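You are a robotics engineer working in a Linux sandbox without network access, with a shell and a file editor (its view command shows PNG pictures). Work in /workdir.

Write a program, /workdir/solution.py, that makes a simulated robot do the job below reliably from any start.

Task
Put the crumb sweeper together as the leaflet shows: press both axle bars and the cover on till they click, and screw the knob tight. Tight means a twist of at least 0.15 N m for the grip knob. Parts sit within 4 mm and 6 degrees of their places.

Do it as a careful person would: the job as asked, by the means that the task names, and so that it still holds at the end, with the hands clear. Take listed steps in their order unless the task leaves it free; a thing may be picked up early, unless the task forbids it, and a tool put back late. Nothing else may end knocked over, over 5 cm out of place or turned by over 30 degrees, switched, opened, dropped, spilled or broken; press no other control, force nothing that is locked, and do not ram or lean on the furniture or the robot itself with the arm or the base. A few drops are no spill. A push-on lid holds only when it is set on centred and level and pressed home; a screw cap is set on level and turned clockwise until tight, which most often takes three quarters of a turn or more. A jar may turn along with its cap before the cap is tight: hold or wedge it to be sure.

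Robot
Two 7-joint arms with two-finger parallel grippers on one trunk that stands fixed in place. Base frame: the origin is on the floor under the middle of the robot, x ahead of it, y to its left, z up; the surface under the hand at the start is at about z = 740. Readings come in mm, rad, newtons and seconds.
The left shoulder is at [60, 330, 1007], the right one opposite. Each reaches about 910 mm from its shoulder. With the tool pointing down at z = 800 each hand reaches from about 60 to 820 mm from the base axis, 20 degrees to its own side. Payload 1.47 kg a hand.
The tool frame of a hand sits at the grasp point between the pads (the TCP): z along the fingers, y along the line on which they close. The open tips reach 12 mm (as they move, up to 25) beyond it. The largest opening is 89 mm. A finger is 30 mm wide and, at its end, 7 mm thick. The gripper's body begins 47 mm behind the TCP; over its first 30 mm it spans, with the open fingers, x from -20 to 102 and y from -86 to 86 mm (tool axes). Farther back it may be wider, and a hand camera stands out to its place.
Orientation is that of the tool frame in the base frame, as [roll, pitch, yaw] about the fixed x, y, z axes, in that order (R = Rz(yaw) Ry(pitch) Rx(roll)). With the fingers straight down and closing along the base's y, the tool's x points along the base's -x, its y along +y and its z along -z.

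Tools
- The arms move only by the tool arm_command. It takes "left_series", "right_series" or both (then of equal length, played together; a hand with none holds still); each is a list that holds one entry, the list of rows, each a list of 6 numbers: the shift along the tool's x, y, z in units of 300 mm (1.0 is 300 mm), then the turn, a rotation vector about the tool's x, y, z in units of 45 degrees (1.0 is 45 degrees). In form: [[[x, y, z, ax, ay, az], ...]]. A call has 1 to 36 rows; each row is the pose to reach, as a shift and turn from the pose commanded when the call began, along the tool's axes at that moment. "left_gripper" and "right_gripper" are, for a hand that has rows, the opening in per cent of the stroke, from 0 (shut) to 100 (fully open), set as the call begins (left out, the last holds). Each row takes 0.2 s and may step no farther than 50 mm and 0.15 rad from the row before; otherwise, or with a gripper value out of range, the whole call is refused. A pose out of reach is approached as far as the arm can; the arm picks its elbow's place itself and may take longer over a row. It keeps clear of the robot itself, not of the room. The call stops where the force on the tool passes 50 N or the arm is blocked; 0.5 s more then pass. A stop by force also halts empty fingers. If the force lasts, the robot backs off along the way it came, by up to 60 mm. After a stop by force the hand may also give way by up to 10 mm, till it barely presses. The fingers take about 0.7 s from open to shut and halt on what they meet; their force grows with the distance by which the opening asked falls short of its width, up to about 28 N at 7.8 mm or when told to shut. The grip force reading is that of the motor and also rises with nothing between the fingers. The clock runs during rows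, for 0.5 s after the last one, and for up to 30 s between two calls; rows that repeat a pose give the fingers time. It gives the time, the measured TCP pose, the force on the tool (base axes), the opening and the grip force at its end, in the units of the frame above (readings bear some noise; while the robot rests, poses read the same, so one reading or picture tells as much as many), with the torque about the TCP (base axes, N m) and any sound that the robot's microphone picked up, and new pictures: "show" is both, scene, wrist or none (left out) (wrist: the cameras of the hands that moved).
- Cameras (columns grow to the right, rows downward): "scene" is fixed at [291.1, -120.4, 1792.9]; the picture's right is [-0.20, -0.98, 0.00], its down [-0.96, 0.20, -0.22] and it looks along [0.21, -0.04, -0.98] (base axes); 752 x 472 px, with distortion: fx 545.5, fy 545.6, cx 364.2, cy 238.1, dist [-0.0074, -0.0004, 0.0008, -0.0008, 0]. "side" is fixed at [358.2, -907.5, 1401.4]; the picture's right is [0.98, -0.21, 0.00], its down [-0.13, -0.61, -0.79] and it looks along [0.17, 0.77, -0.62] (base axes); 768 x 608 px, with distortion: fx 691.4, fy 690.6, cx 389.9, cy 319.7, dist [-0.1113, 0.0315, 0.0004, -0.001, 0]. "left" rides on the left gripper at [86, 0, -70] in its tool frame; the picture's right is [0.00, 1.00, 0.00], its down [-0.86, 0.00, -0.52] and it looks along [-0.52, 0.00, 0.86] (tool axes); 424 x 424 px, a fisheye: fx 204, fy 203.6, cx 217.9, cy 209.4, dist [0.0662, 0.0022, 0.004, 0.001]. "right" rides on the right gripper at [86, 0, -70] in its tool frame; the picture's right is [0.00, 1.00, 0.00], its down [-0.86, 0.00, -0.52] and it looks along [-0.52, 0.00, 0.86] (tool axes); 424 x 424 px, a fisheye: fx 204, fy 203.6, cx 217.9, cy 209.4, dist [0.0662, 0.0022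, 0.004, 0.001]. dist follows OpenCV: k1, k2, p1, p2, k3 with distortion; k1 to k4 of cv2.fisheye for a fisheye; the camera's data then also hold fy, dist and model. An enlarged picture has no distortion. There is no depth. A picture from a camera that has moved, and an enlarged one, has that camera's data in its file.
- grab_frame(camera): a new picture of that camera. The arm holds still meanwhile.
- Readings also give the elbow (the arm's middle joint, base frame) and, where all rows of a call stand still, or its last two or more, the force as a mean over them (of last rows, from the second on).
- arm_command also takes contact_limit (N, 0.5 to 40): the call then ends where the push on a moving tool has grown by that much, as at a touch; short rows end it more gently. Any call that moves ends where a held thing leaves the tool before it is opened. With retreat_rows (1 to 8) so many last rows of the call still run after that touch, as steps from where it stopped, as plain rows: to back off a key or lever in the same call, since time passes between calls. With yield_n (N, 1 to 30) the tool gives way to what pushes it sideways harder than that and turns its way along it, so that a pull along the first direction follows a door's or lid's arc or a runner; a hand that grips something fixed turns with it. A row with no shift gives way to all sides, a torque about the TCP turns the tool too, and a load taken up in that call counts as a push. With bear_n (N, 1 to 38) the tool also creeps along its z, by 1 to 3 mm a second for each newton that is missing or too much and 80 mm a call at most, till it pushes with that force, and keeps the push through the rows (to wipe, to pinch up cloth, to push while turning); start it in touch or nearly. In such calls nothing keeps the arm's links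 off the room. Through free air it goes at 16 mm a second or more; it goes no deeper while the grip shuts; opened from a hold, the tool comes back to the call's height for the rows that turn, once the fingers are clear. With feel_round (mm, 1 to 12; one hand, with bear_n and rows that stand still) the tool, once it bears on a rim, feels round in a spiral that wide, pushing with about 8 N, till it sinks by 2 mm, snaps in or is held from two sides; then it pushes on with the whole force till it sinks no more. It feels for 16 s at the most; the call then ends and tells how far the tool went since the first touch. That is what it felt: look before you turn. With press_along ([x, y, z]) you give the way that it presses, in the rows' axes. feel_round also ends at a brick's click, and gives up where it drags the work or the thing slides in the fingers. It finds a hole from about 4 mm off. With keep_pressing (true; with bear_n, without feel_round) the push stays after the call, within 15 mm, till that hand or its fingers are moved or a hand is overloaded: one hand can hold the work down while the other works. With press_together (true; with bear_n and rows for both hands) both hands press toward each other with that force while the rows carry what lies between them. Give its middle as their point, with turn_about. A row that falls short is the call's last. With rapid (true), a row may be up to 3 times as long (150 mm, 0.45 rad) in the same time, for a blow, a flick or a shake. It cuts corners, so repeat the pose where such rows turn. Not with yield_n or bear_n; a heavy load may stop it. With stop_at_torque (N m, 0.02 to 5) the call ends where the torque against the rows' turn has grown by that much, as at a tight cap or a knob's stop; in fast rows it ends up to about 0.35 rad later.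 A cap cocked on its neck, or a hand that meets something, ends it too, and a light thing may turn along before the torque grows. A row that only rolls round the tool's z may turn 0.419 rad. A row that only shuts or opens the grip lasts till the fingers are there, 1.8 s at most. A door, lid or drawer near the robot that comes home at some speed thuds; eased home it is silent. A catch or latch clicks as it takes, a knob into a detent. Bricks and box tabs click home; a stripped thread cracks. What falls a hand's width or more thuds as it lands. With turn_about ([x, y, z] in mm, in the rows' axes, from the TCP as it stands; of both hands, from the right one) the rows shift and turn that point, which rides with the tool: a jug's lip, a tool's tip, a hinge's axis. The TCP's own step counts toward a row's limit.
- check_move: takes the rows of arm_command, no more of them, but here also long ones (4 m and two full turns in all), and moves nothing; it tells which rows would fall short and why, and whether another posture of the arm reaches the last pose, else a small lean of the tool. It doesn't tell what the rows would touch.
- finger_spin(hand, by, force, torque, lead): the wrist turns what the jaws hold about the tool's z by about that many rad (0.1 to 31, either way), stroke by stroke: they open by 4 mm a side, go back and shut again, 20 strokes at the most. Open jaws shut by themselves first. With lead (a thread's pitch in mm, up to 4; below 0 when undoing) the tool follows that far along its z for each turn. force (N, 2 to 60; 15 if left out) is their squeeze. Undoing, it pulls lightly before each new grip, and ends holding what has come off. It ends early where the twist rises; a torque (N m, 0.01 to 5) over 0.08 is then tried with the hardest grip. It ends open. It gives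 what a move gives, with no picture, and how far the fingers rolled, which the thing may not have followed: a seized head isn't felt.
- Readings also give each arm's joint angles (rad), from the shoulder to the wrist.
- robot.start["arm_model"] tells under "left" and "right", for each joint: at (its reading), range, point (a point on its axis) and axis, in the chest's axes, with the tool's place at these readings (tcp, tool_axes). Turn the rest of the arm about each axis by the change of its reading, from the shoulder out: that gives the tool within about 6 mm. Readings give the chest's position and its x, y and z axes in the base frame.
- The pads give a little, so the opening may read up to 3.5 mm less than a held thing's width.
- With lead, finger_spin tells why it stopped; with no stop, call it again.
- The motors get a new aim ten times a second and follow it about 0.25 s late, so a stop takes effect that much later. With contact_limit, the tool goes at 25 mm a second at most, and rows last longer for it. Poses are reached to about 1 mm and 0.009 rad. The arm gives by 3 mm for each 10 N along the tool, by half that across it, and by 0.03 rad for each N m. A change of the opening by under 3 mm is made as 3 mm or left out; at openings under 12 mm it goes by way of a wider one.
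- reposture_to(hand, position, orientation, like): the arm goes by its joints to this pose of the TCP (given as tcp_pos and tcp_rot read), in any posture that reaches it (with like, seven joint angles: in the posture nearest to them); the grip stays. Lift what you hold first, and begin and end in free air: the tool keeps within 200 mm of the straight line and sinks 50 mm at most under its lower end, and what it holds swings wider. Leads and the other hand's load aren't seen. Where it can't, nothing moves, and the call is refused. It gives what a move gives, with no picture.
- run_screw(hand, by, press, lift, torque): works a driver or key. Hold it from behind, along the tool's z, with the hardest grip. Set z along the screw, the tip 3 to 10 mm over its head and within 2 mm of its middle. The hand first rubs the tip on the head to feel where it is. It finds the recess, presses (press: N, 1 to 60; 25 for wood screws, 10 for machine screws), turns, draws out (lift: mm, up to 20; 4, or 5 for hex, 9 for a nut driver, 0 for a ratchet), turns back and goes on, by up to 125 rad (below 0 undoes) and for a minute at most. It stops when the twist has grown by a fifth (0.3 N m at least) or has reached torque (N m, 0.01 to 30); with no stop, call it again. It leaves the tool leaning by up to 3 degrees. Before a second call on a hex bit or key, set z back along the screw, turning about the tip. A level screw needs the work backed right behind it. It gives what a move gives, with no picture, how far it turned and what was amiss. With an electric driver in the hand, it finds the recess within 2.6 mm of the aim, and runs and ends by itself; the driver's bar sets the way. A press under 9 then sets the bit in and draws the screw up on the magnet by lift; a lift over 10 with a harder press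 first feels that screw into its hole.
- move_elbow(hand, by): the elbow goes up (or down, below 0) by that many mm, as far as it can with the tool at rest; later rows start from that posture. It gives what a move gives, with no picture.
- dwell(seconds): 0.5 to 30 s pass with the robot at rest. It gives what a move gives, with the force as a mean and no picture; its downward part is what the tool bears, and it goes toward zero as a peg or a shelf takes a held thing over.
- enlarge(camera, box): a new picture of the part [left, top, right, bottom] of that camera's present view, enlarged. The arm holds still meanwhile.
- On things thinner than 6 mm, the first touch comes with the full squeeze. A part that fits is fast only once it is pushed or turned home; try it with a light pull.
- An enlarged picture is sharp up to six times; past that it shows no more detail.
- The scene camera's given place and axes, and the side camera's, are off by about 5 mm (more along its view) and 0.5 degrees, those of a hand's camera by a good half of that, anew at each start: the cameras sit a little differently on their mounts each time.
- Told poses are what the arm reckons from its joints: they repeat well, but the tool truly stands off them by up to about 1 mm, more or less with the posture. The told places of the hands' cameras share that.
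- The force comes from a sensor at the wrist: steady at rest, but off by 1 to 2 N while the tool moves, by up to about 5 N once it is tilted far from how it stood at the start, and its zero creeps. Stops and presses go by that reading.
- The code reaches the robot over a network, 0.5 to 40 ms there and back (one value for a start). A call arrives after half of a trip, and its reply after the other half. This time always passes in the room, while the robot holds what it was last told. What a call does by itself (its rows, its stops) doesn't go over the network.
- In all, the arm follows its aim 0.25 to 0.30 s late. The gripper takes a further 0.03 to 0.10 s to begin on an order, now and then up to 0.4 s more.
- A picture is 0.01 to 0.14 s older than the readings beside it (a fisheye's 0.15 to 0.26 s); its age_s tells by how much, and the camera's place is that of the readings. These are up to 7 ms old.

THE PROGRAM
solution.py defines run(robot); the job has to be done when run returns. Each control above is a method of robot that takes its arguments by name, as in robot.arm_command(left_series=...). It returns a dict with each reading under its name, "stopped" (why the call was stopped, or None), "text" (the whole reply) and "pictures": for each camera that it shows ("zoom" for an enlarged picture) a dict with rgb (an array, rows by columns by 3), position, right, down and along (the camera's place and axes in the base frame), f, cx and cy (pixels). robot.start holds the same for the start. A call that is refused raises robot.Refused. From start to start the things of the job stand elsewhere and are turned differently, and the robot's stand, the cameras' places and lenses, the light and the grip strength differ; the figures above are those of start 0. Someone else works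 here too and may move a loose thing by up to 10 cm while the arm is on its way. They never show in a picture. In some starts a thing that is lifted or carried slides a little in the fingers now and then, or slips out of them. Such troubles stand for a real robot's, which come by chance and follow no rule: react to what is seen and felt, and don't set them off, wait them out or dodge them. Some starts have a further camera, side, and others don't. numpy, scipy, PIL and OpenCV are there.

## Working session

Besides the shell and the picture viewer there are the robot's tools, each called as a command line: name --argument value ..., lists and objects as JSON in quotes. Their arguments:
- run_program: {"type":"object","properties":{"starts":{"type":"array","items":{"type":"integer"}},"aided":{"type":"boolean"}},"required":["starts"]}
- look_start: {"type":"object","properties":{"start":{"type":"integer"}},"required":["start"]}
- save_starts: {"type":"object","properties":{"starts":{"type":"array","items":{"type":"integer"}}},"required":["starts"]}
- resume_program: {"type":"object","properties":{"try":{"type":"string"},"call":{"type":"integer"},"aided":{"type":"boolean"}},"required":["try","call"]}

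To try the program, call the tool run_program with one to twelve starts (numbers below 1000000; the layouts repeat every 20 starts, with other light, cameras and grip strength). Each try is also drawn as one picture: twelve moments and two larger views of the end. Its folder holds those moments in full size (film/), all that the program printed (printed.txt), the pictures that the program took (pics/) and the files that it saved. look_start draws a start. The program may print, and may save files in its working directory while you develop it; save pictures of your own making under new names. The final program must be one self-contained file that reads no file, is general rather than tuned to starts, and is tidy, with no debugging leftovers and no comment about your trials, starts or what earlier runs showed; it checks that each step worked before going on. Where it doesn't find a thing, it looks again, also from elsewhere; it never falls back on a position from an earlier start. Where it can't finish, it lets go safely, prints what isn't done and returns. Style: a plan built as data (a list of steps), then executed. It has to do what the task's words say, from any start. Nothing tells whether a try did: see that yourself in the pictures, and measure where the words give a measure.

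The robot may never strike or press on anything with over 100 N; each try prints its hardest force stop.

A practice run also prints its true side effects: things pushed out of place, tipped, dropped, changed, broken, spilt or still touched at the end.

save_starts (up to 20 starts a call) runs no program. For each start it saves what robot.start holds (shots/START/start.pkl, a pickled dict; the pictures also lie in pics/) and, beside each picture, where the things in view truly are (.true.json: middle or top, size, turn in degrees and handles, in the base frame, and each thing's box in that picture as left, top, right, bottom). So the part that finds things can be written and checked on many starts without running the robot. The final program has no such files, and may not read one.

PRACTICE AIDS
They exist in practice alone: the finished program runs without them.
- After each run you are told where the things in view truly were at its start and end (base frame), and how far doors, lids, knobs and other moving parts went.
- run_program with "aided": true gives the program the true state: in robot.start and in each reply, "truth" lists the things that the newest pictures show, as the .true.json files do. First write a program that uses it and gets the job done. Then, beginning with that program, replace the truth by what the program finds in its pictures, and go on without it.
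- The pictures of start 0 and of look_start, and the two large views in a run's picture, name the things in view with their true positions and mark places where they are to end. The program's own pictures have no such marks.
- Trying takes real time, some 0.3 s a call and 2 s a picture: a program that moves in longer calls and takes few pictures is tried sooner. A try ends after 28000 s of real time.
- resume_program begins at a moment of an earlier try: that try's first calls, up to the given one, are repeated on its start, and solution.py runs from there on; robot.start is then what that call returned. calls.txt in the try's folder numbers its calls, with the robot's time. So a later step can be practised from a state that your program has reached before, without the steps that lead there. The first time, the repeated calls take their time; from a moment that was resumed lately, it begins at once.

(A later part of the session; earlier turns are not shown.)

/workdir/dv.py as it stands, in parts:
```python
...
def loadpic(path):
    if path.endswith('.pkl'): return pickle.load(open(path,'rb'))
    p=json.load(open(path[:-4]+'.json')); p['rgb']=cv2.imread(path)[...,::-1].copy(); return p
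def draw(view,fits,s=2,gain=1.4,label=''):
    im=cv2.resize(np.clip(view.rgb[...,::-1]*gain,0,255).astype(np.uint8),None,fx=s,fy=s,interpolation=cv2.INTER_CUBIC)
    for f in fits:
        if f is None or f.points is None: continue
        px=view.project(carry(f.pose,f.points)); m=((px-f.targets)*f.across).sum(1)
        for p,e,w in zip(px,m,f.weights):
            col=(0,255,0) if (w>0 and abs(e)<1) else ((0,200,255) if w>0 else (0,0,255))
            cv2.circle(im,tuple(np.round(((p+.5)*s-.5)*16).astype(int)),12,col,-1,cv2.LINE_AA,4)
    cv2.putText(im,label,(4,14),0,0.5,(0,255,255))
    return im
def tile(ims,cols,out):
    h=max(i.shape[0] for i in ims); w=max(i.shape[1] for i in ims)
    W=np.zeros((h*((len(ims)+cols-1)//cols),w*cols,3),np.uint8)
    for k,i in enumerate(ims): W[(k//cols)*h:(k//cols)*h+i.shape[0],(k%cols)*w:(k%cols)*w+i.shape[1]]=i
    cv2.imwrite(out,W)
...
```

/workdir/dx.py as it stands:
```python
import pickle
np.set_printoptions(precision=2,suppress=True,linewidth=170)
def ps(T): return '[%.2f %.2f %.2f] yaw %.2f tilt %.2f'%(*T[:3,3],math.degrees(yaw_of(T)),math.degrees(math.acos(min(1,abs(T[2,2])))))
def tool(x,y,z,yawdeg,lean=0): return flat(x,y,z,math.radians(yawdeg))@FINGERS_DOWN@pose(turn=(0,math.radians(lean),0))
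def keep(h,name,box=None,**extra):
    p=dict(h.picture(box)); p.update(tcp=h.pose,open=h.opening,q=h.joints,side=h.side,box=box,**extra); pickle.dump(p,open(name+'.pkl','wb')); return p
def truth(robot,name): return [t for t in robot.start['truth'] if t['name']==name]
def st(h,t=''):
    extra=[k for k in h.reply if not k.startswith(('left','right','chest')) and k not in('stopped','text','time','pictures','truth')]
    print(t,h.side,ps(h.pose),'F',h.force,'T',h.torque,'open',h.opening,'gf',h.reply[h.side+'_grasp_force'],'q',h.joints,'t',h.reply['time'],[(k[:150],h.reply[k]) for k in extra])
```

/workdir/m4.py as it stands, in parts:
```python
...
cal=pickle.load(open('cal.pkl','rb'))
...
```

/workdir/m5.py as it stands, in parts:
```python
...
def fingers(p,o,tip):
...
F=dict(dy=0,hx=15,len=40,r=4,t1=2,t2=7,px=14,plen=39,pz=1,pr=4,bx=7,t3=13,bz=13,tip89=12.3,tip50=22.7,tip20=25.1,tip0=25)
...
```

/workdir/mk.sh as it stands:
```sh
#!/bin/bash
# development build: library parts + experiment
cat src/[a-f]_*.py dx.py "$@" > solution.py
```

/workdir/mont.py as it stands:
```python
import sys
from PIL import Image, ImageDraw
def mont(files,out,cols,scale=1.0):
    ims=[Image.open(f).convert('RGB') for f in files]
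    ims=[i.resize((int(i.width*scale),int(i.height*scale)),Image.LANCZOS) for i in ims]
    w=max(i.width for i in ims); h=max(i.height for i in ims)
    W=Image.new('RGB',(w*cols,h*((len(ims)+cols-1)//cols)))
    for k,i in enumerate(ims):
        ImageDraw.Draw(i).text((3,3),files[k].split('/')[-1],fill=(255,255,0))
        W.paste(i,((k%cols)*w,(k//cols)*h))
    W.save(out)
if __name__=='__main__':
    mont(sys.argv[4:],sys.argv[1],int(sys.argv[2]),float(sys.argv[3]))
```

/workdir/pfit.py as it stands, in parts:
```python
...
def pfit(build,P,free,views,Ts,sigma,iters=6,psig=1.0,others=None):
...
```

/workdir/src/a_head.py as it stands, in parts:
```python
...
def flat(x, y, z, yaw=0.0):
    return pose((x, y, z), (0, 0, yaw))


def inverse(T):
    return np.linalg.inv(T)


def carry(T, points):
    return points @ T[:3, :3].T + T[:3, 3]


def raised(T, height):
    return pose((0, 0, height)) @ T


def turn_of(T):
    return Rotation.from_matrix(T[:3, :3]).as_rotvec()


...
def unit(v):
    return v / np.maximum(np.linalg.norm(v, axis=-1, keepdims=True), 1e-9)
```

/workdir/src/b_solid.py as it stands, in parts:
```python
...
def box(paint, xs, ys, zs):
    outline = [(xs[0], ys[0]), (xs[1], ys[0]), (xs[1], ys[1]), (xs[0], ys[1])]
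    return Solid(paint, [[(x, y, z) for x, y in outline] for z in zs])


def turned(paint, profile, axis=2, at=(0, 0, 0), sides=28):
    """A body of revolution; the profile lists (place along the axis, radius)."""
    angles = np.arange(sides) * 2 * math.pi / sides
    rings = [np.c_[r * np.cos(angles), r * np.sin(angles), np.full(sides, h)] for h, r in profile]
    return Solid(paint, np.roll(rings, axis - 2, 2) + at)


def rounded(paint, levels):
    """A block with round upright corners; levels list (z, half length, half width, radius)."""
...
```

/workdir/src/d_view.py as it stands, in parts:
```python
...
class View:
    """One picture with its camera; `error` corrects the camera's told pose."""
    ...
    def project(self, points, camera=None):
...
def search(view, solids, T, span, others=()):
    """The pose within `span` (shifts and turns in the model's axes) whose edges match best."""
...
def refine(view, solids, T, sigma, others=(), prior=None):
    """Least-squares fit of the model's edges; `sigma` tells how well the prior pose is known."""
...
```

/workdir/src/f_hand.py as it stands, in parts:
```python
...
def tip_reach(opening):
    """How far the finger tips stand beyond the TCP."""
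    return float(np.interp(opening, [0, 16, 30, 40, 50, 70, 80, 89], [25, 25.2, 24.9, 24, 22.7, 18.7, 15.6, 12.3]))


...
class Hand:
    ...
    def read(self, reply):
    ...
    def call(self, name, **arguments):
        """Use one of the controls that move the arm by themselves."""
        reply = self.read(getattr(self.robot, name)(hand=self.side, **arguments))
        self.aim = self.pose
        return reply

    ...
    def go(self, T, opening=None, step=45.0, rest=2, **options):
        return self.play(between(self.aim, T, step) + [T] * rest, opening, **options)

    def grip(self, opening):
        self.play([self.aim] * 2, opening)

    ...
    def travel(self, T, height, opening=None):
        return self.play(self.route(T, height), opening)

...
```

View /workdir/v/a.png

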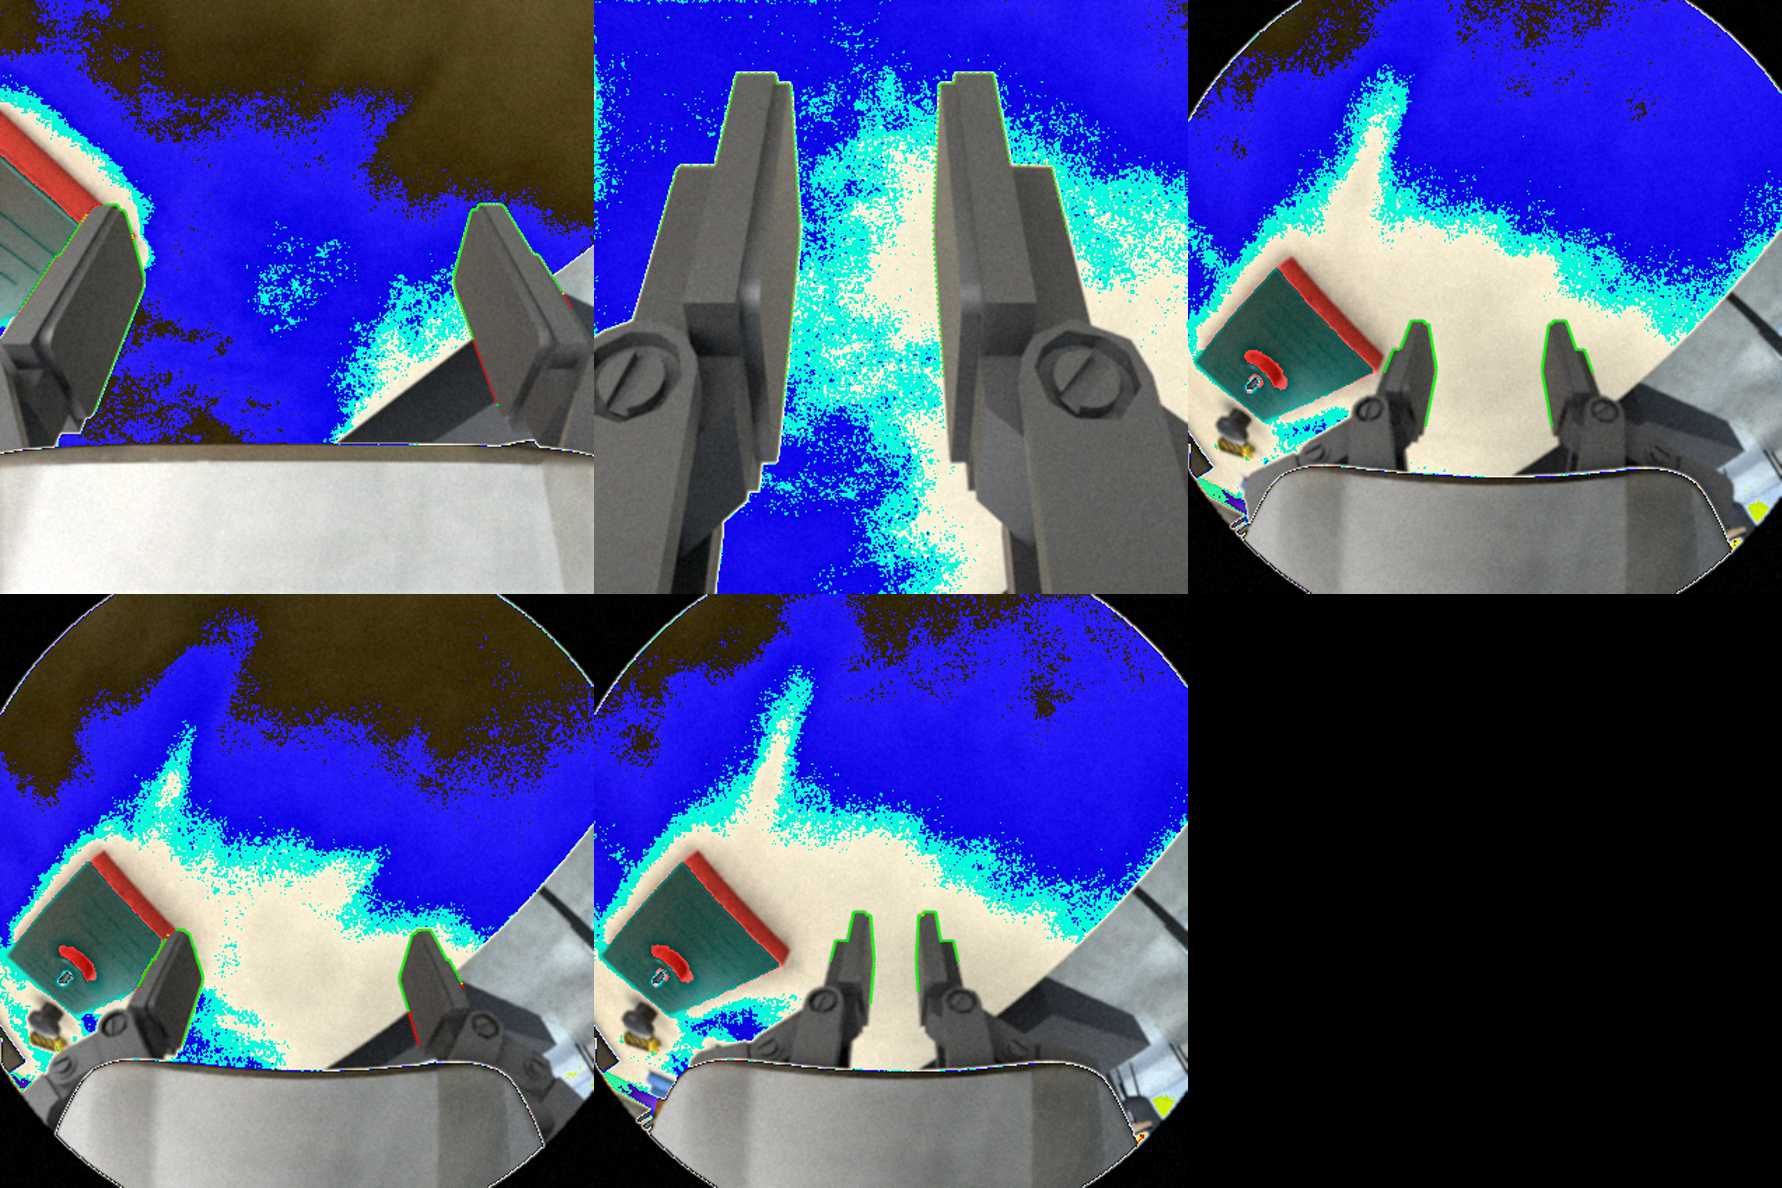

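```bash
cd /workdir; sed -i 's/np.clip(view.rgb\[...,::-1\]\*gain,0,255)/np.clip(view.rgb[...,::-1]*float(gain),0,255)/' dv.py; cat > m6.py <<'E'
sys_argv=None
import sys; sys.argv=sys.argv[:1]
exec(open('m5.py').read())
F.update({'dy': 0, 'hx': 15.6, 'r': 4.1, 't1': 2.0, 't2': 6.9, 'px': 14.6, 'pz': 1.5, 'pr': 3.2, 'bx': 7.7, 't3': 13.85, 'bz': 11.8, 'tip89': 12.34, 'tip50': 22.9, 'tip20': 25.1})
for s in (7,2,9):
    for side in ('left','right'):
        for n in ('fing50','fingz20','fing20'):
            p=loadpic(f'runs/007_start{s}/{side}_{n}.pkl'); v=View(p); S=fingers(F,p['open'],F['tip'+n.lstrip('fingz')]); t=time.time()
            T=search(v,S,p['tcp'],[10,8,10,0,0,0]); sg=np.array([5,5,5,.003,.003,.003])
            f=refine(v,S,T,sg,prior=p['tcp']); f=refine(v,S,f.pose,sg,prior=p['tcp'])
            cam=p['tcp']@inverse(f.pose)@v.told; E=inverse(v.told)@cam
            D=inverse(p['tcp'])@(v.told@cal[s,side])@inverse(v.told)@f.pose
            print(s,side,n,'E',E[:3,3],np.degrees(turn_of(E)),'diff',D[:3,3],np.degrees(turn_of(D)),round(f.support,2),'true cam',(inverse(p['tcp'])@cam)[:3,3],round(time.time()-t,2))
E
python3 m6.py
```

```text
7 left fing50 E [0.98 1.77 1.84] [-0.    0.02  0.05] diff [-1.1   0.14  0.28] [ 0.11 -0.17 -0.04] 0.92 true cam [ 82.6    0.98 -69.22] 0.33
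7 left fingz20 E [1.05 1.76 1.97] [-0.05 -0.14  0.1 ] diff [-0.99  0.38  0.23] [-0.01 -0.13 -0.17] 0.99 true cam [ 82.53   1.06 -69.09] 0.34
7 left fing20 E [1.03 1.79 1.77] [-0.    0.    0.03] diff [-1.13  0.11  0.35] [ 0.08 -0.17 -0.04] 1.0 true cam [ 82.61   1.04 -69.29] 0.31
7 right fing50 E [-3.5   2.11  9.08] [-0.01 -0.02 -0.02] diff [ 0.15  0.44 -0.09] [-0.09 -0.09  0.03] 0.98 true cam [ 79.55  -3.17 -63.68] 0.36
7 right fingz20 E [-3.66  2.07  9.27] [-0.05 -0.08 -0.05] diff [ 0.26  0.68 -0.23] [-0.16 -0.05  0.02] 0.98 true cam [ 79.48  -3.33 -63.5 ] 0.39
7 right fing20 E [-3.56  2.25  9.18] [-0.    0.02 -0.03] diff [ 0.32  0.42 -0.12] [-0.06 -0.1   0.06] 1.0 true cam [ 79.37  -3.23 -63.66] 0.38
2 left fing50 E [ 0.42 -1.46  1.59] [-0.    0.03  0.08] diff [-0.6  -0.24  0.05] [ 0.07 -0.16 -0.05] 0.92 true cam [ 85.92  -0.23 -68.09] 0.43
2 left fingz20 E [ 0.12 -1.4   1.62] [-0.05  0.03  0.05] diff [-0.48  0.04  0.12] [ 0.06 -0.12 -0.03] 1.0 true cam [ 85.85  -0.52 -68.09] 0.53
2 left fing20 E [ 0.41 -1.34  1.4 ] [-0.    0.02  0.02] diff [-0.6  -0.25  0.28] [ 0.04 -0.16 -0.01] 1.0 true cam [ 85.92  -0.23 -68.31] 0.5
2 right fing50 E [ 0.26 -0.94 -0.85] [-0.01 -0.01 -0.13] diff [-0.4  -0.1  -0.43] [-0.01 -0.27  0.11] 1.0 true cam [ 86.75   0.12 -70.44] 0.27
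2 right fingz20 E [-0.11 -0.94 -0.78] [-0.04 -0.02 -0.24] diff [-0.33  0.22 -0.44] [-0.07 -0.24  0.19] 0.99 true cam [ 86.72  -0.25 -70.38] 0.29
2 right fing20 E [ 0.15 -0.75 -1.03] [-0.    0.05 -0.12] diff [-0.34 -0.07 -0.18] [ 0.05 -0.27  0.12] 1.0 true cam [ 86.69   0.   -70.69] 0.23
9 left fing50 E [-0.13 -0.14  4.29] [-0.    0.09  0.03] diff [1.62 0.3  0.88] [-0.11  0.    0.01] 0.91 true cam [ 85.22   0.05 -66.5 ] 0.28
9 left fingz20 E [-0.86 -0.11  4.25] [-0.01  0.29 -0.01] diff [1.63 0.63 0.94] [0.05 0.01 0.15] 0.89 true cam [ 85.22  -0.68 -66.54] 0.35
9 left fing20 E [-0.17  0.05  4.15] [ 0.    0.08 -0.03] diff [1.69 0.3  1.08] [-0.14 -0.    0.06] 0.89 true cam [ 85.14   0.01 -66.71] 0.27
9 right fing50 E [ 2.91  2.57 -0.14] [0.   0.01 0.01] diff [ 0.38 -0.57 -0.69] [-0.09 -0.16 -0.01] 1.0 true cam [ 84.39   2.22 -72.12] 0.26
9 right fingz20 E [ 2.67  2.52 -0.38] [-0.05 -0.02  0.02] diff [ 0.28 -0.26 -0.44] [-0.12 -0.11 -0.04] 0.98 true cam [ 84.56   1.98 -72.3 ] 0.36
9 right fing20 E [ 2.9   2.62 -0.55] [-0.01  0.02 -0.03] diff [ 0.22 -0.6  -0.3 ] [-0.11 -0.15  0.03] 1.0 true cam [ 84.56   2.21 -72.5 ] 0.27
```

```bash
cd /workdir; cat > m7.py <<'E'
import sys; argv=sys.argv; sys.argv=sys.argv[:1]
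exec(open('m5.py').read())
def axle(p):
    S=[turned('white',[(-p['w0'],p['rs']),(p['w0'],p['rs'])],0)]
    for s in(1,-1):
        c=p['c']; S.append(turned('black',[(s*p['w0'],p['R']-c),(s*(p['w0']+c),p['R']),(s*(p['w1']-c),p['R']),(s*p['w1'],p['R']-c)],0))
        S.append(turned('steel',[(s*p['w1'],p['rp']),(s*(p['L']-.6),p['rp']),(s*p['L'],p['rp']-.6)],0,sides=12))
    return S
def roller(p):
    S=[turned('bristle',[(-p['w0'],p['rs']),(p['w0'],p['rs'])],0)]
    for s in(1,-1):
        c=p['c']; S.append(turned('yellow',[(s*p['w0'],p['R']-p['c0']),(s*(p['w0']+p['c0']),p['R']),(s*(p['w1']-c),p['R']),(s*p['w1'],p['R']-c)],0))
        S.append(turned('steel',[(s*p['w1'],p['rp']),(s*(p['L']-.6),p['rp']),(s*p['L'],p['rp']-.6)],0,sides=12))
    return S
def comb(p):
    return [box('green',(-p['a'],p['a']),(-p['w'],p['w']),(p['z1'],p['H'])),box('green',(-p['L'],p['L']),(-p['w2'],p['w2']),(p['z0'],p['z1'])),box('green',(-p['t'],p['t']),(-p['w3'],p['w3']),(0,p['z0']))]
def pan(p):
    return [rounded('blue',[(0,p['x0']-p['c0'],p['y0']-p['c0'],p['r0']-p['c0']),(p['c0'],p['x0'],p['y0'],p['r0']),(p['H']-p['c'],p['x1'],p['y1'],p['r']),(p['H'],p['x1']-p['c'],p['y1']-p['c'],p['r']-p['c'])])]
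def bar(p):
    return [box('white',(-p['L'],p['L']),(-p['w'],p['w']),(0,p['H']))]+[turned('black',[(p['H']-1,p['r']),(p['H']+.05,p['r'])],at=(s*p['x'],0,0),sides=12) for s in(1,-1)]
def cover(p):
    c=p['c']
    return [rounded('red',[(0,p['x'],p['y'],p['r']),(p['H']-c,p['x'],p['y'],p['r']),(p['H'],p['x']-c,p['y']-c,p['r'])]),turned('red',[(p['H'],p['R']),(p['hb']-p['cb'],p['R']),(p['hb'],p['R']-p['cb'])]),turned('steel',[(p['hb'],p['rs']),(p['hs']-.8,p['rs']),(p['hs'],p['rs']-.8)],sides=14)]
def knob(p):
    return [turned('black',[(0,p['rn']),(p['h0'],p['rn'])]),turned('black',[(p['h0'],p['R']-p['c']),(p['h0']+p['c'],p['R']),(p['h1'],p['R']),(p['H'],p['rt'])])]
G={'ax':(axle,dict(w0=27,w1=35,R=9,rs=5,c=.8,rp=2.5,L=45),flat(386,189,749,math.radians(-36)),'left'),
'rol':(roller,dict(w0=32,w1=35,R=12,rs=11.2,c=.8,c0=.5,rp=2.5,L=45),flat(593,123,752,0),'left'),
'comb':(comb,dict(a=35,w=4,w2=3.9,w3=4.1,z0=10,z1=17,H=23,L=45,t=33),flat(566,378,740,math.radians(143)),'left'),
'pan':(pan,dict(x0=33.5,y0=12,r0=3,c0=1,x1=35,y1=13.5,r=4,c=.7,H=24),flat(571,-81,740,math.radians(135)),'right'),
'bar':(bar,dict(L=93,w=5,H=10,r=2.3,x=49),flat(377,-17,740,math.radians(-89)),'right'),
'cov':(cover,dict(x=99.5,y=49.5,r=1,H=18,c=1,R=15,hb=32,cb=1,rs=4,hs=44),flat(589,-239,740,math.radians(157)),'right'),
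'knob':(knob,dict(rn=14,h0=20,R=22,c=2,h1=32,H=35,rt=12),flat(340,-212,740,0),'right')}
if len(argv)>1:
  ims=[]
  for k in argv[1:]:
    b,P,T0,side=G[k]; fs=sorted(glob.glob(f'runs/005_start7/{k}_*.pkl'))
    if side=='left': fs=[f for f in fs if any(x in f for x in('144','180','143'))]
    views=[View(loadpic(n),cal[7,side]) for n in fs]
    Ts=[search(v,b(P),T0,[2,2,0,0,0,0.02]) for v in views]; print(k)
    P,fits=pfit(b,P,[q for q in P if q not in ('L',)],views,Ts,np.array([.6,.6,.05,.001,.001,.02]),iters=6,psig=.5)
    ims+=[draw(v,[f],1) for v,f in zip(views,fits)][:2]
  tile(ims,4,'v/a.png')
E
python3 m7.py ax rol comb pan bar cov knob
```

```text
ax
w0=26.99(0.02)  w1=34.95(0.02)  R=8.96(0.01)  rs=5.05(0.01)  c=0.97(0.03)  rp=2.37(0.05)
    [386.66 188.58 749.03] yaw -36.25 tilt 0.06 0.95 281
    [386.85 188.22 748.97] yaw -36.23 tilt 0.00 0.99 262
rol
w0=31.65(0.01)  w1=34.76(0.02)  R=11.88(0.02)  rs=11.58(0.01)  c=0.65(0.03)  c0=0.46(0.04)  rp=2.92(0.15)
    [592.06 122.21 752.00] yaw 0.26 tilt 0.01 0.67 363
    [592.97 122.20 752.02] yaw 0.06 tilt 0.01 0.7 330
comb
a=35.00(0.20)  w=3.98(0.02)  w2=3.93(0.02)  w3=4.10(0.25)  z0=9.99(0.25)  z1=16.84(0.23)  H=23.18(0.24)  t=33.00(0.25)
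    [564.42 377.48 740.00] yaw 143.36 tilt 0.00 0.39 203
    [565.27 377.28 740.00] yaw 143.43 tilt 0.00 0.79 278
pan
x0=33.16(0.13)  y0=12.05(0.08)  r0=3.09(0.24)  c0=1.03(0.25)  x1=34.87(0.05)  y1=13.47(0.02)  r=3.70(0.04)  c=0.00(0.01)  H=23.59(0.15)
    [570.87 -81.52 740.02] yaw 134.81 tilt 0.04 0.83 416
    [570.27 -80.73 739.99] yaw 134.80 tilt 0.00 1.0 286
    [569.22 -81.88 739.97] yaw 134.70 tilt 0.09 0.63 338
    [569.82 -81.92 740.02] yaw 134.76 tilt 0.00 0.99 321
bar
w=5.00(0.01)  H=10.07(0.14)  r=2.64(0.02)  x=49.32(0.07)
    [377.33 -16.43 740.00] yaw -88.52 tilt 0.00 0.66 309
    [376.65 -16.07 739.99] yaw -88.56 tilt 0.04 1.0 338
    [376.74 -17.71 740.02] yaw -88.55 tilt 0.02 1.0 310
    [376.52 -17.16 740.00] yaw -88.57 tilt 0.00 1.0 179
cov
x=99.39(0.03)  y=49.35(0.02)  r=1.10(0.21)  H=17.27(0.04)  c=0.02(0.01)  R=16.12(0.05)  hb=32.48(0.10)  cb=0.47(0.11)  rs=4.04(0.03)  hs=43.73(0.08)
    [589.28 -239.24 740.07] yaw 156.65 tilt 0.14 0.94 804
    [589.52 -239.26 739.97] yaw 156.68 tilt 0.03 0.98 499
    [588.19 -240.05 740.06] yaw 156.60 tilt 0.31 0.85 867
    [588.80 -239.94 739.95] yaw 156.72 tilt 0.05 0.99 770
knob
rn=14.15(0.06)  h0=19.58(0.18)  R=22.06(0.02)  c=1.58(0.18)  h1=32.08(0.06)  H=35.00(0.25)  rt=12.00(0.25)
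    [339.62 -212.52 740.02] yaw -0.56 tilt 0.01 0.79 184
    [339.51 -213.03 739.99] yaw -1.53 tilt 0.00 0.61 83
```

View /workdir/v/a.png

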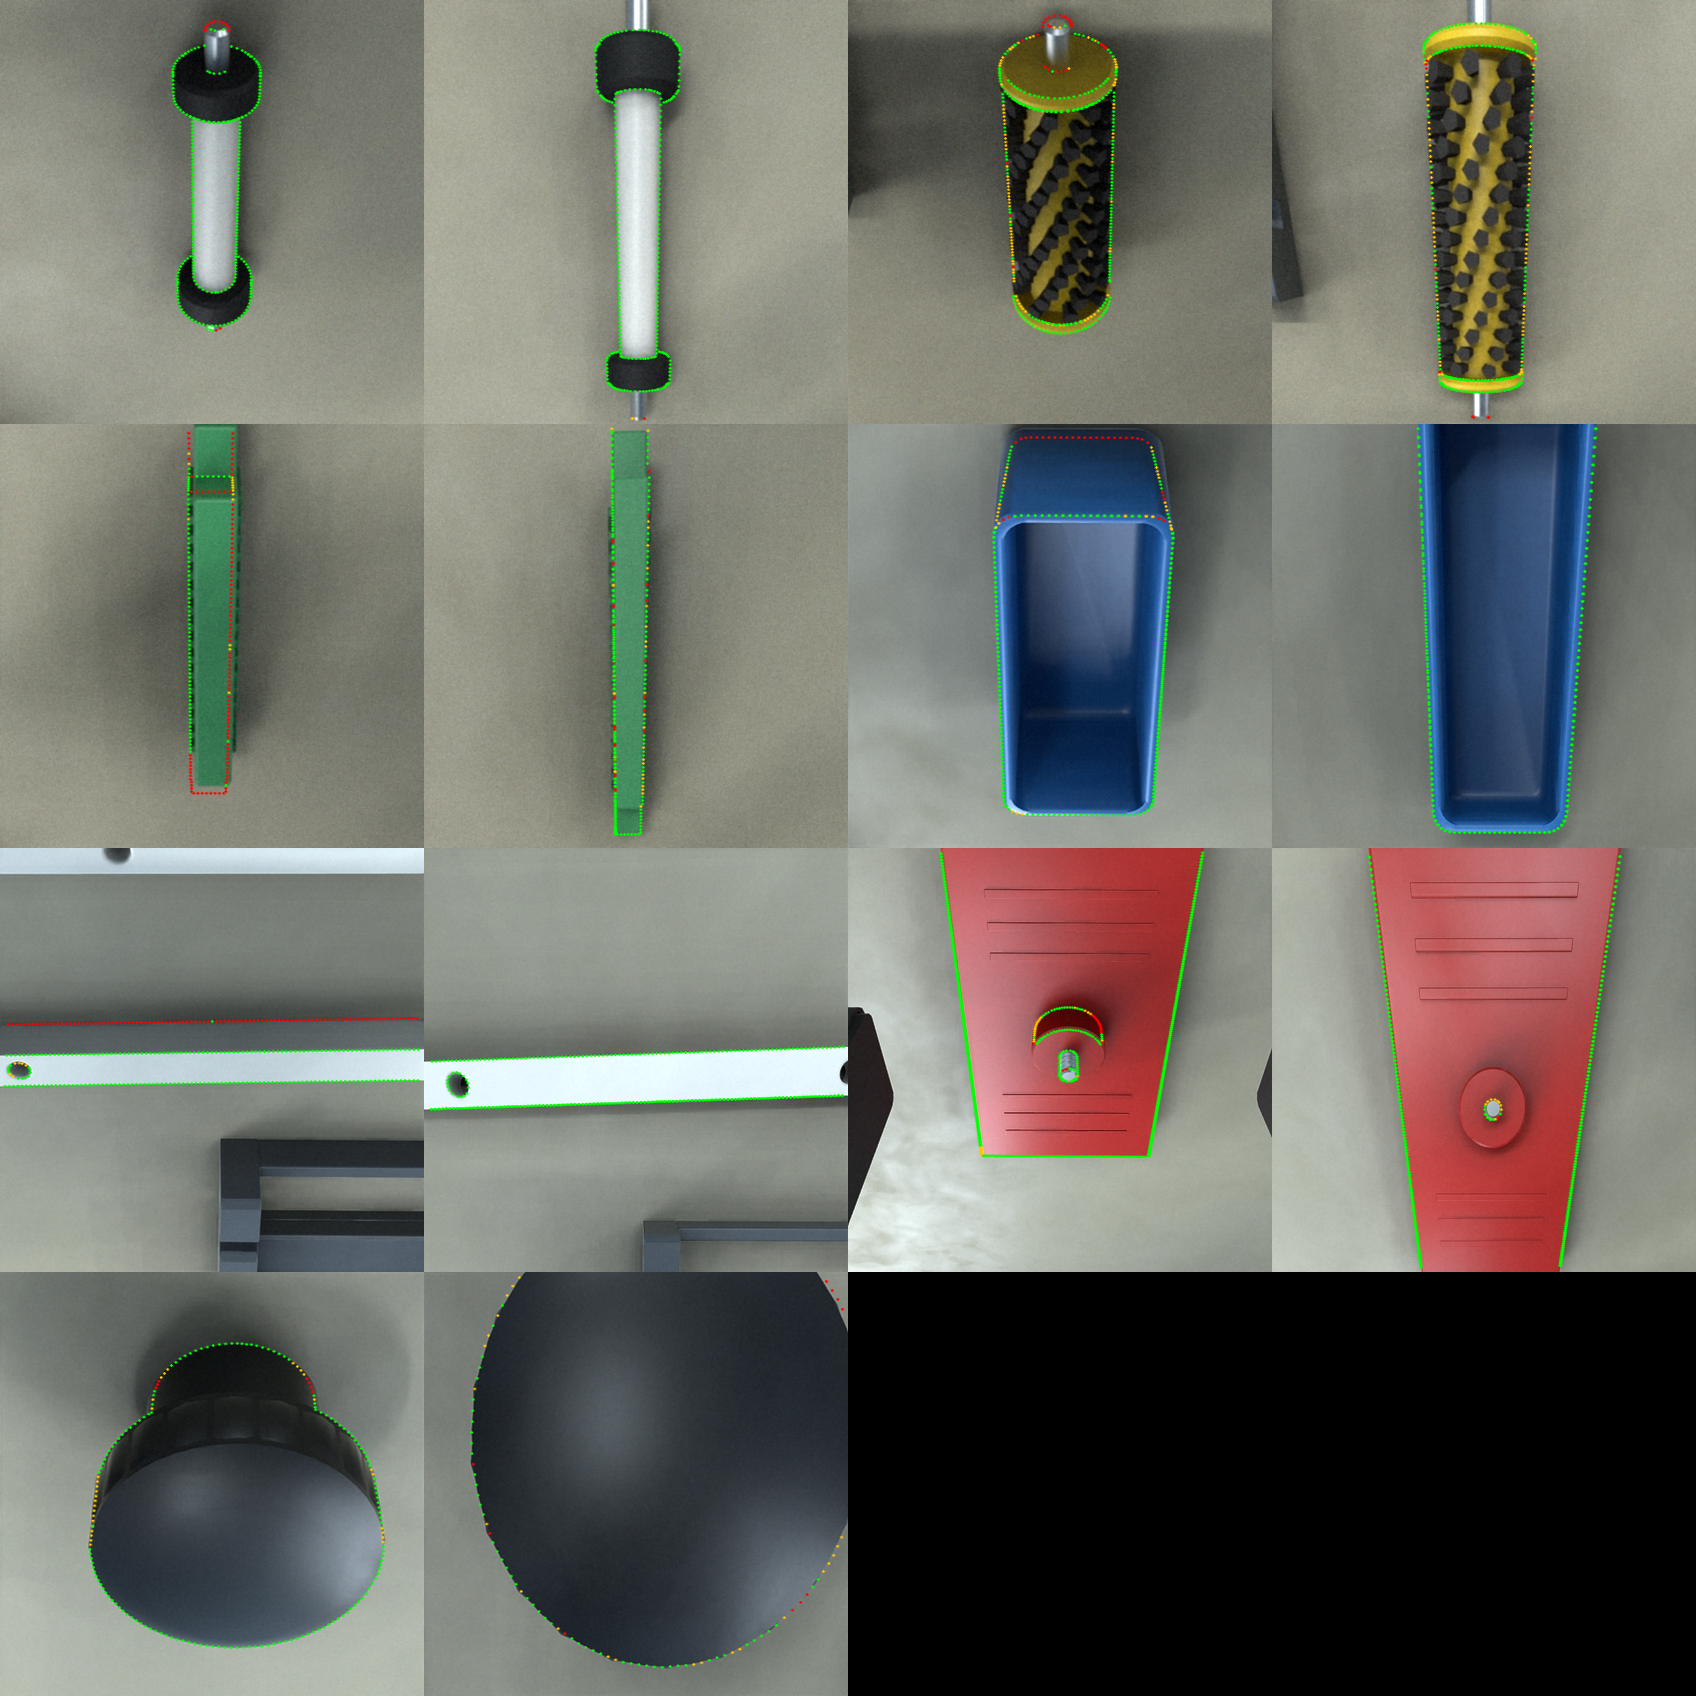

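```bash
cd /workdir; cat > e1.py <<'E'
def run(robot):
    import sys; sys.stdout=open('log.txt','w')
    H={s:Hand(robot,s) for s in ('left','right')}
    park={'left':tool(380,520,1000,60),'right':tool(380,-520,1000,-60)}
    for s in H: H[s].travel(park[s],1000)
    scene=View(robot.start['pictures']['scene'])
    jobs=[('comb','left',(565,377.3),143.4-180,8,750),('pan','right',(570,-81.5),134.8,27,750),('bar','right',(376.8,-17),91.45,10,743),('cover','right',(589,-239.6),156.6,32,759.5),('knob','right',(339.6,-212.7),60,44,757)]
    for name,s,(x,y),yaw,w,tipz in jobs:
        h=H[s]; T=tool(x,y,tipz+tip_reach(w),yaw)
        h.travel(raised(T,40),860,w+16); h.go(T,step=10,contact_limit=5); st(h,name+' down')
        h.grip(0); st(h,'shut'); h.go(raised(T,60)); st(h,'up'); keep(h,name+'_held'); q=list(h.joints); 
        h.go(raised(T,200)); q=list(map(float,h.joints))
        sg=1 if s=='left' else -1
        for k,(zdir,xdir) in enumerate([((0.3,0,1),(1,0,-0.3)),((0.5,-sg,0.1),(1,0.5*sg,0)),((0.4,-sg*0.7,0.7),(1,0.57*sg,0))]):
            z=unit(np.array(zdir,float)); xx=np.array(xdir,float); xx=unit(xx-z*(xx@z)); R=np.c_[xx,np.cross(z,xx),z]
            try:
                h.call('reposture_to',position=[420,sg*30,1400 if k==0 else 1350],orientation=list(map(float,Rotation.from_matrix(R).as_euler('xyz'))))
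            except robot.Refused as e: print('refused',e); continue
            h.go(h.pose); st(h,'show')
            u,v=scene.project(carry(h.pose,np.array([0,0,25.]))); r=110 if name in('cover','bar') else 55
            b=[int(max(0,u-r)),int(max(0,v-r*.63)),int(min(752,u+r)),int(min(472,v+r*.63))]
            p=dict(robot.enlarge(camera='scene',box=b)['pictures']['zoom']); p['tcp']=h.pose; pickle.dump(p,open(f'{name}_{k}.pkl','wb')); cv2.imwrite(f'{name}_{k}.png',p['rgb'][...,::-1])
        U=raised(T,200)
        h.call('reposture_to',position=list(map(float,U[:3,3])),orientation=list(map(float,Rotation.from_matrix(U[:3,:3]).as_euler('xyz'))),like=q)
        h.go(raised(T,10)); h.go(raised(T,-3),step=2,contact_limit=3); st(h,'set'); h.grip(w+16); h.go(raised(T,100))
        if s=='left': h.travel(park[s],1000)
    sys.stdout.flush()
E
./mk.sh e1.py
```

```text
(no output)
```

run_program --starts '[7]'

```text
start 7: the program ran to its end; ended at 170 s after 87 calls; force stops 0; side effects: none; picture: runs/008_start7/film.png
truly, at the start (base frame, mm): sweeper chassis middle [510.0, 27.0, 754.0], turned 180.0 degrees; wheel axle middle [386.0, 189.0, 749.0], turned -126.0 degrees; brush roller middle [593.0, 123.0, 752.0], turned -90.0 degrees; crumb pan middle [690.0, 283.0, 752.0], turned -25.0 degrees; wheel axle middle [581.0, 251.0, 749.0], turned -52.0 degrees; brush roller middle [439.0, 368.0, 752.0], turned -141.0 degrees; crumb pan middle [571.0, -81.0, 752.0], turned 45.0 degrees; brush comb middle [566.0, 378.0, 751.0], turned 53.0 degrees; axle bar middle [377.0, -17.0, 745.0], turned -89.0 degrees; axle bar middle [319.0, 10.0, 745.0], turned -90.0 degrees; sweeper cover middle [589.0, -239.0, 762.0], turned 157.0 degrees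; grip knob middle [340.0, -212.0, 757.0], turned 92.0 degrees
truly, at the end (base frame, mm): sweeper chassis middle [510.0, 27.0, 754.0], turned 180.0 degrees; wheel axle middle [386.0, 189.0, 749.0], turned -126.0 degrees; brush roller middle [593.0, 123.0, 752.0], turned -90.0 degrees; crumb pan middle [690.0, 283.0, 752.0], turned -25.0 degrees; wheel axle middle [581.0, 251.0, 749.0], turned -52.0 degrees; brush roller middle [439.0, 368.0, 752.0], turned -141.0 degrees; crumb pan middle [570.0, -82.0, 752.0], turned 45.0 degrees; brush comb middle [565.0, 376.0, 751.0], turned 53.0 degrees; axle bar middle [390.0, 40.0, 745.0], turned -90.0 degrees; axle bar middle [319.0, 10.0, 745.0], turned -90.0 degrees; sweeper cover middle [590.0, -240.0, 762.0], turned 157.0 degrees; grip knob middle [340.0, -212.0, 757.0], turned 92.0 degrees; white dish middle [585.0, 795.0, 748.0], turned -90.0 degrees
```

```bash
cd /workdir; R=runs/008_start7; cut -c1-330 $R/log.txt | sed 's/q \[[^]]*\]//' | grep -v show; python3 mont.py v/a.png 3 0.8 $R/{comb,pan,bar,cover,knob}_[012].png
```

```text
comb down left [565.30 376.80 774.90] yaw -36.38 tilt 0.29 F [0.1 0.6 0.4] T [-0.09  0.02  0.01] open 23.5 gf 0.1  t 21.9 []
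shut left [565.30 376.80 774.90] yaw -36.38 tilt 0.29 F [0.2 0.4 0.8] T [-0.06  0.04  0.01] open 8.1 gf 27.4  t 23.3 []
up left [564.90 377.70 835.10] yaw -36.90 tilt 0.21 F [ 0.4 -0.2  0.2] T [0.03 0.05 0.  ] open 8.1 gf 27.4  t 24.7 []
refused it found no way there; nothing moved
refused it found no way there; nothing moved
set left [565.50 377.00 775.40] yaw -36.61 tilt 0.15 F [0.2 0.3 0.7] T [-0.04  0.03  0.  ] open 8.1 gf 27.9  t 38.0 [('stopped in row 7 (left hand)', "the force on the tool changed by as much as was asked; the commanded pose now lies on the row's line, as far along as the tool got")]
pan down right [568.70 -80.80 775.60] yaw 134.87 tilt 0.27 F [ 0.4 -0.1 -0.1] T [0.01 0.06 0.01] open 42.4 gf 0.1  t 54.6 []
shut right [568.50 -80.80 775.70] yaw 134.87 tilt 0.24 F [ 0.2  0.2 -0.3] T [-0.02  0.04  0.  ] open 26.7 gf 27.7  t 56.0 []
up right [568.90 -80.90 835.50] yaw 134.82 tilt 0.23 F [ 0.2  0.3 -0.5] T [-0.05  0.03  0.  ] open 26.7 gf 27.8  t 57.3 []
refused it found no way there; nothing moved
refused it found no way there; nothing moved
set right [569.40 -81.70 776.30] yaw 134.82 tilt 0.43 F [0.7 0.3 0.1] T [-0.04  0.07  0.  ] open 26.7 gf 27.8  t 73.0 [('stopped in row 7 (right hand)', "the force on the tool changed by as much as was asked; the commanded pose now lies on the row's line, as far along as the tool got"
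bar down right [376.20 -16.60 774.70] yaw 91.27 tilt 0.09 F [ 0.5 -0.6  0.9] T [ 0.03  0.08 -0.01] open 25.9 gf 0.1  t 80.9 [('stopped in row 5 (right hand)', "the force on the tool changed by as much as was asked; the commanded pose now lies on the row's line, as far along as the too
shut right [377.40 -16.70 774.70] yaw 91.27 tilt 0.09 F [ 0.4 -0.6 -0.3] T [0.09 0.06 0.  ] open 0.0 gf 22.3  t 82.3 []
up right [376.80 -17.00 828.30] yaw 91.27 tilt 0.09 F [ 0.6  0.  -0.4] T [ 0.01  0.09 -0.01] open 0.0 gf 22.7  t 83.7 []
set right [377.50 -16.50 774.20] yaw 91.62 tilt 0.03 F [ 0.5 -0.2  0.2] T [0.01 0.09 0.  ] open 0.0 gf 22.5  t 110.3 [('stopped in row 4 (right hand)', "the force on the tool changed by as much as was asked; the commanded pose now lies on the row's line, as far along as the tool got")
cover down right [588.20 -240.00 784.20] yaw 156.59 tilt 0.29 F [ 0.6 -0.1 -0.1] T [0.03 0.09 0.  ] open 48.1 gf 0.1  t 119.2 []
shut right [588.50 -240.30 784.40] yaw 156.47 tilt 0.39 F [ 0.6  0.1 -0.5] T [-0.01  0.02  0.  ] open 34.0 gf 27.6  t 120.9 []
up right [588.50 -239.80 843.80] yaw 156.59 tilt 0.29 F [ 0.9 -0.4 -1. ] T [0.06 0.13 0.  ] open 34.0 gf 28.2  t 122.2 []
refused it found no way there; nothing moved
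refused it found no way there; nothing moved
set right [589.40 -240.30 784.60] yaw 156.42 tilt 0.35 F [ 0.4 -0.3  0.3] T [0.12 0.13 0.01] open 34.0 gf 27.6  t 138.5 [('stopped in row 8 (right hand)', "the force on the tool changed by as much as was asked; the commanded pose now lies on the row's line, as far along as the tool go
knob down right [339.70 -213.10 780.70] yaw 59.99 tilt 0.27 F [ 0.3  0.1 -0.1] T [0.   0.05 0.  ] open 59.9 gf 0.1  t 147.9 []
shut right [339.60 -213.00 780.70] yaw 59.93 tilt 0.18 F [ 0.5 -0.2 -0.1] T [0.03 0.07 0.  ] open 43.2 gf 28.0  t 149.6 []
up right [340.00 -213.10 840.50] yaw 59.93 tilt 0.18 F [ 0.7  0.  -0.8] T [0.  0.1 0. ] open 43.2 gf 27.6  t 151.0 []
refused it found no way there; nothing moved
refused it found no way there; nothing moved
set right [339.90 -212.50 780.60] yaw 59.70 tilt 0.12 F [0.4 0.1 0.5] T [-0.03  0.09  0.  ] open 43.2 gf 27.9  t 167.7 [('stopped in row 7 (right hand)', "the force on the tool changed by as much as was asked; the commanded pose now lies on the row's line, as far along as the tool got
```

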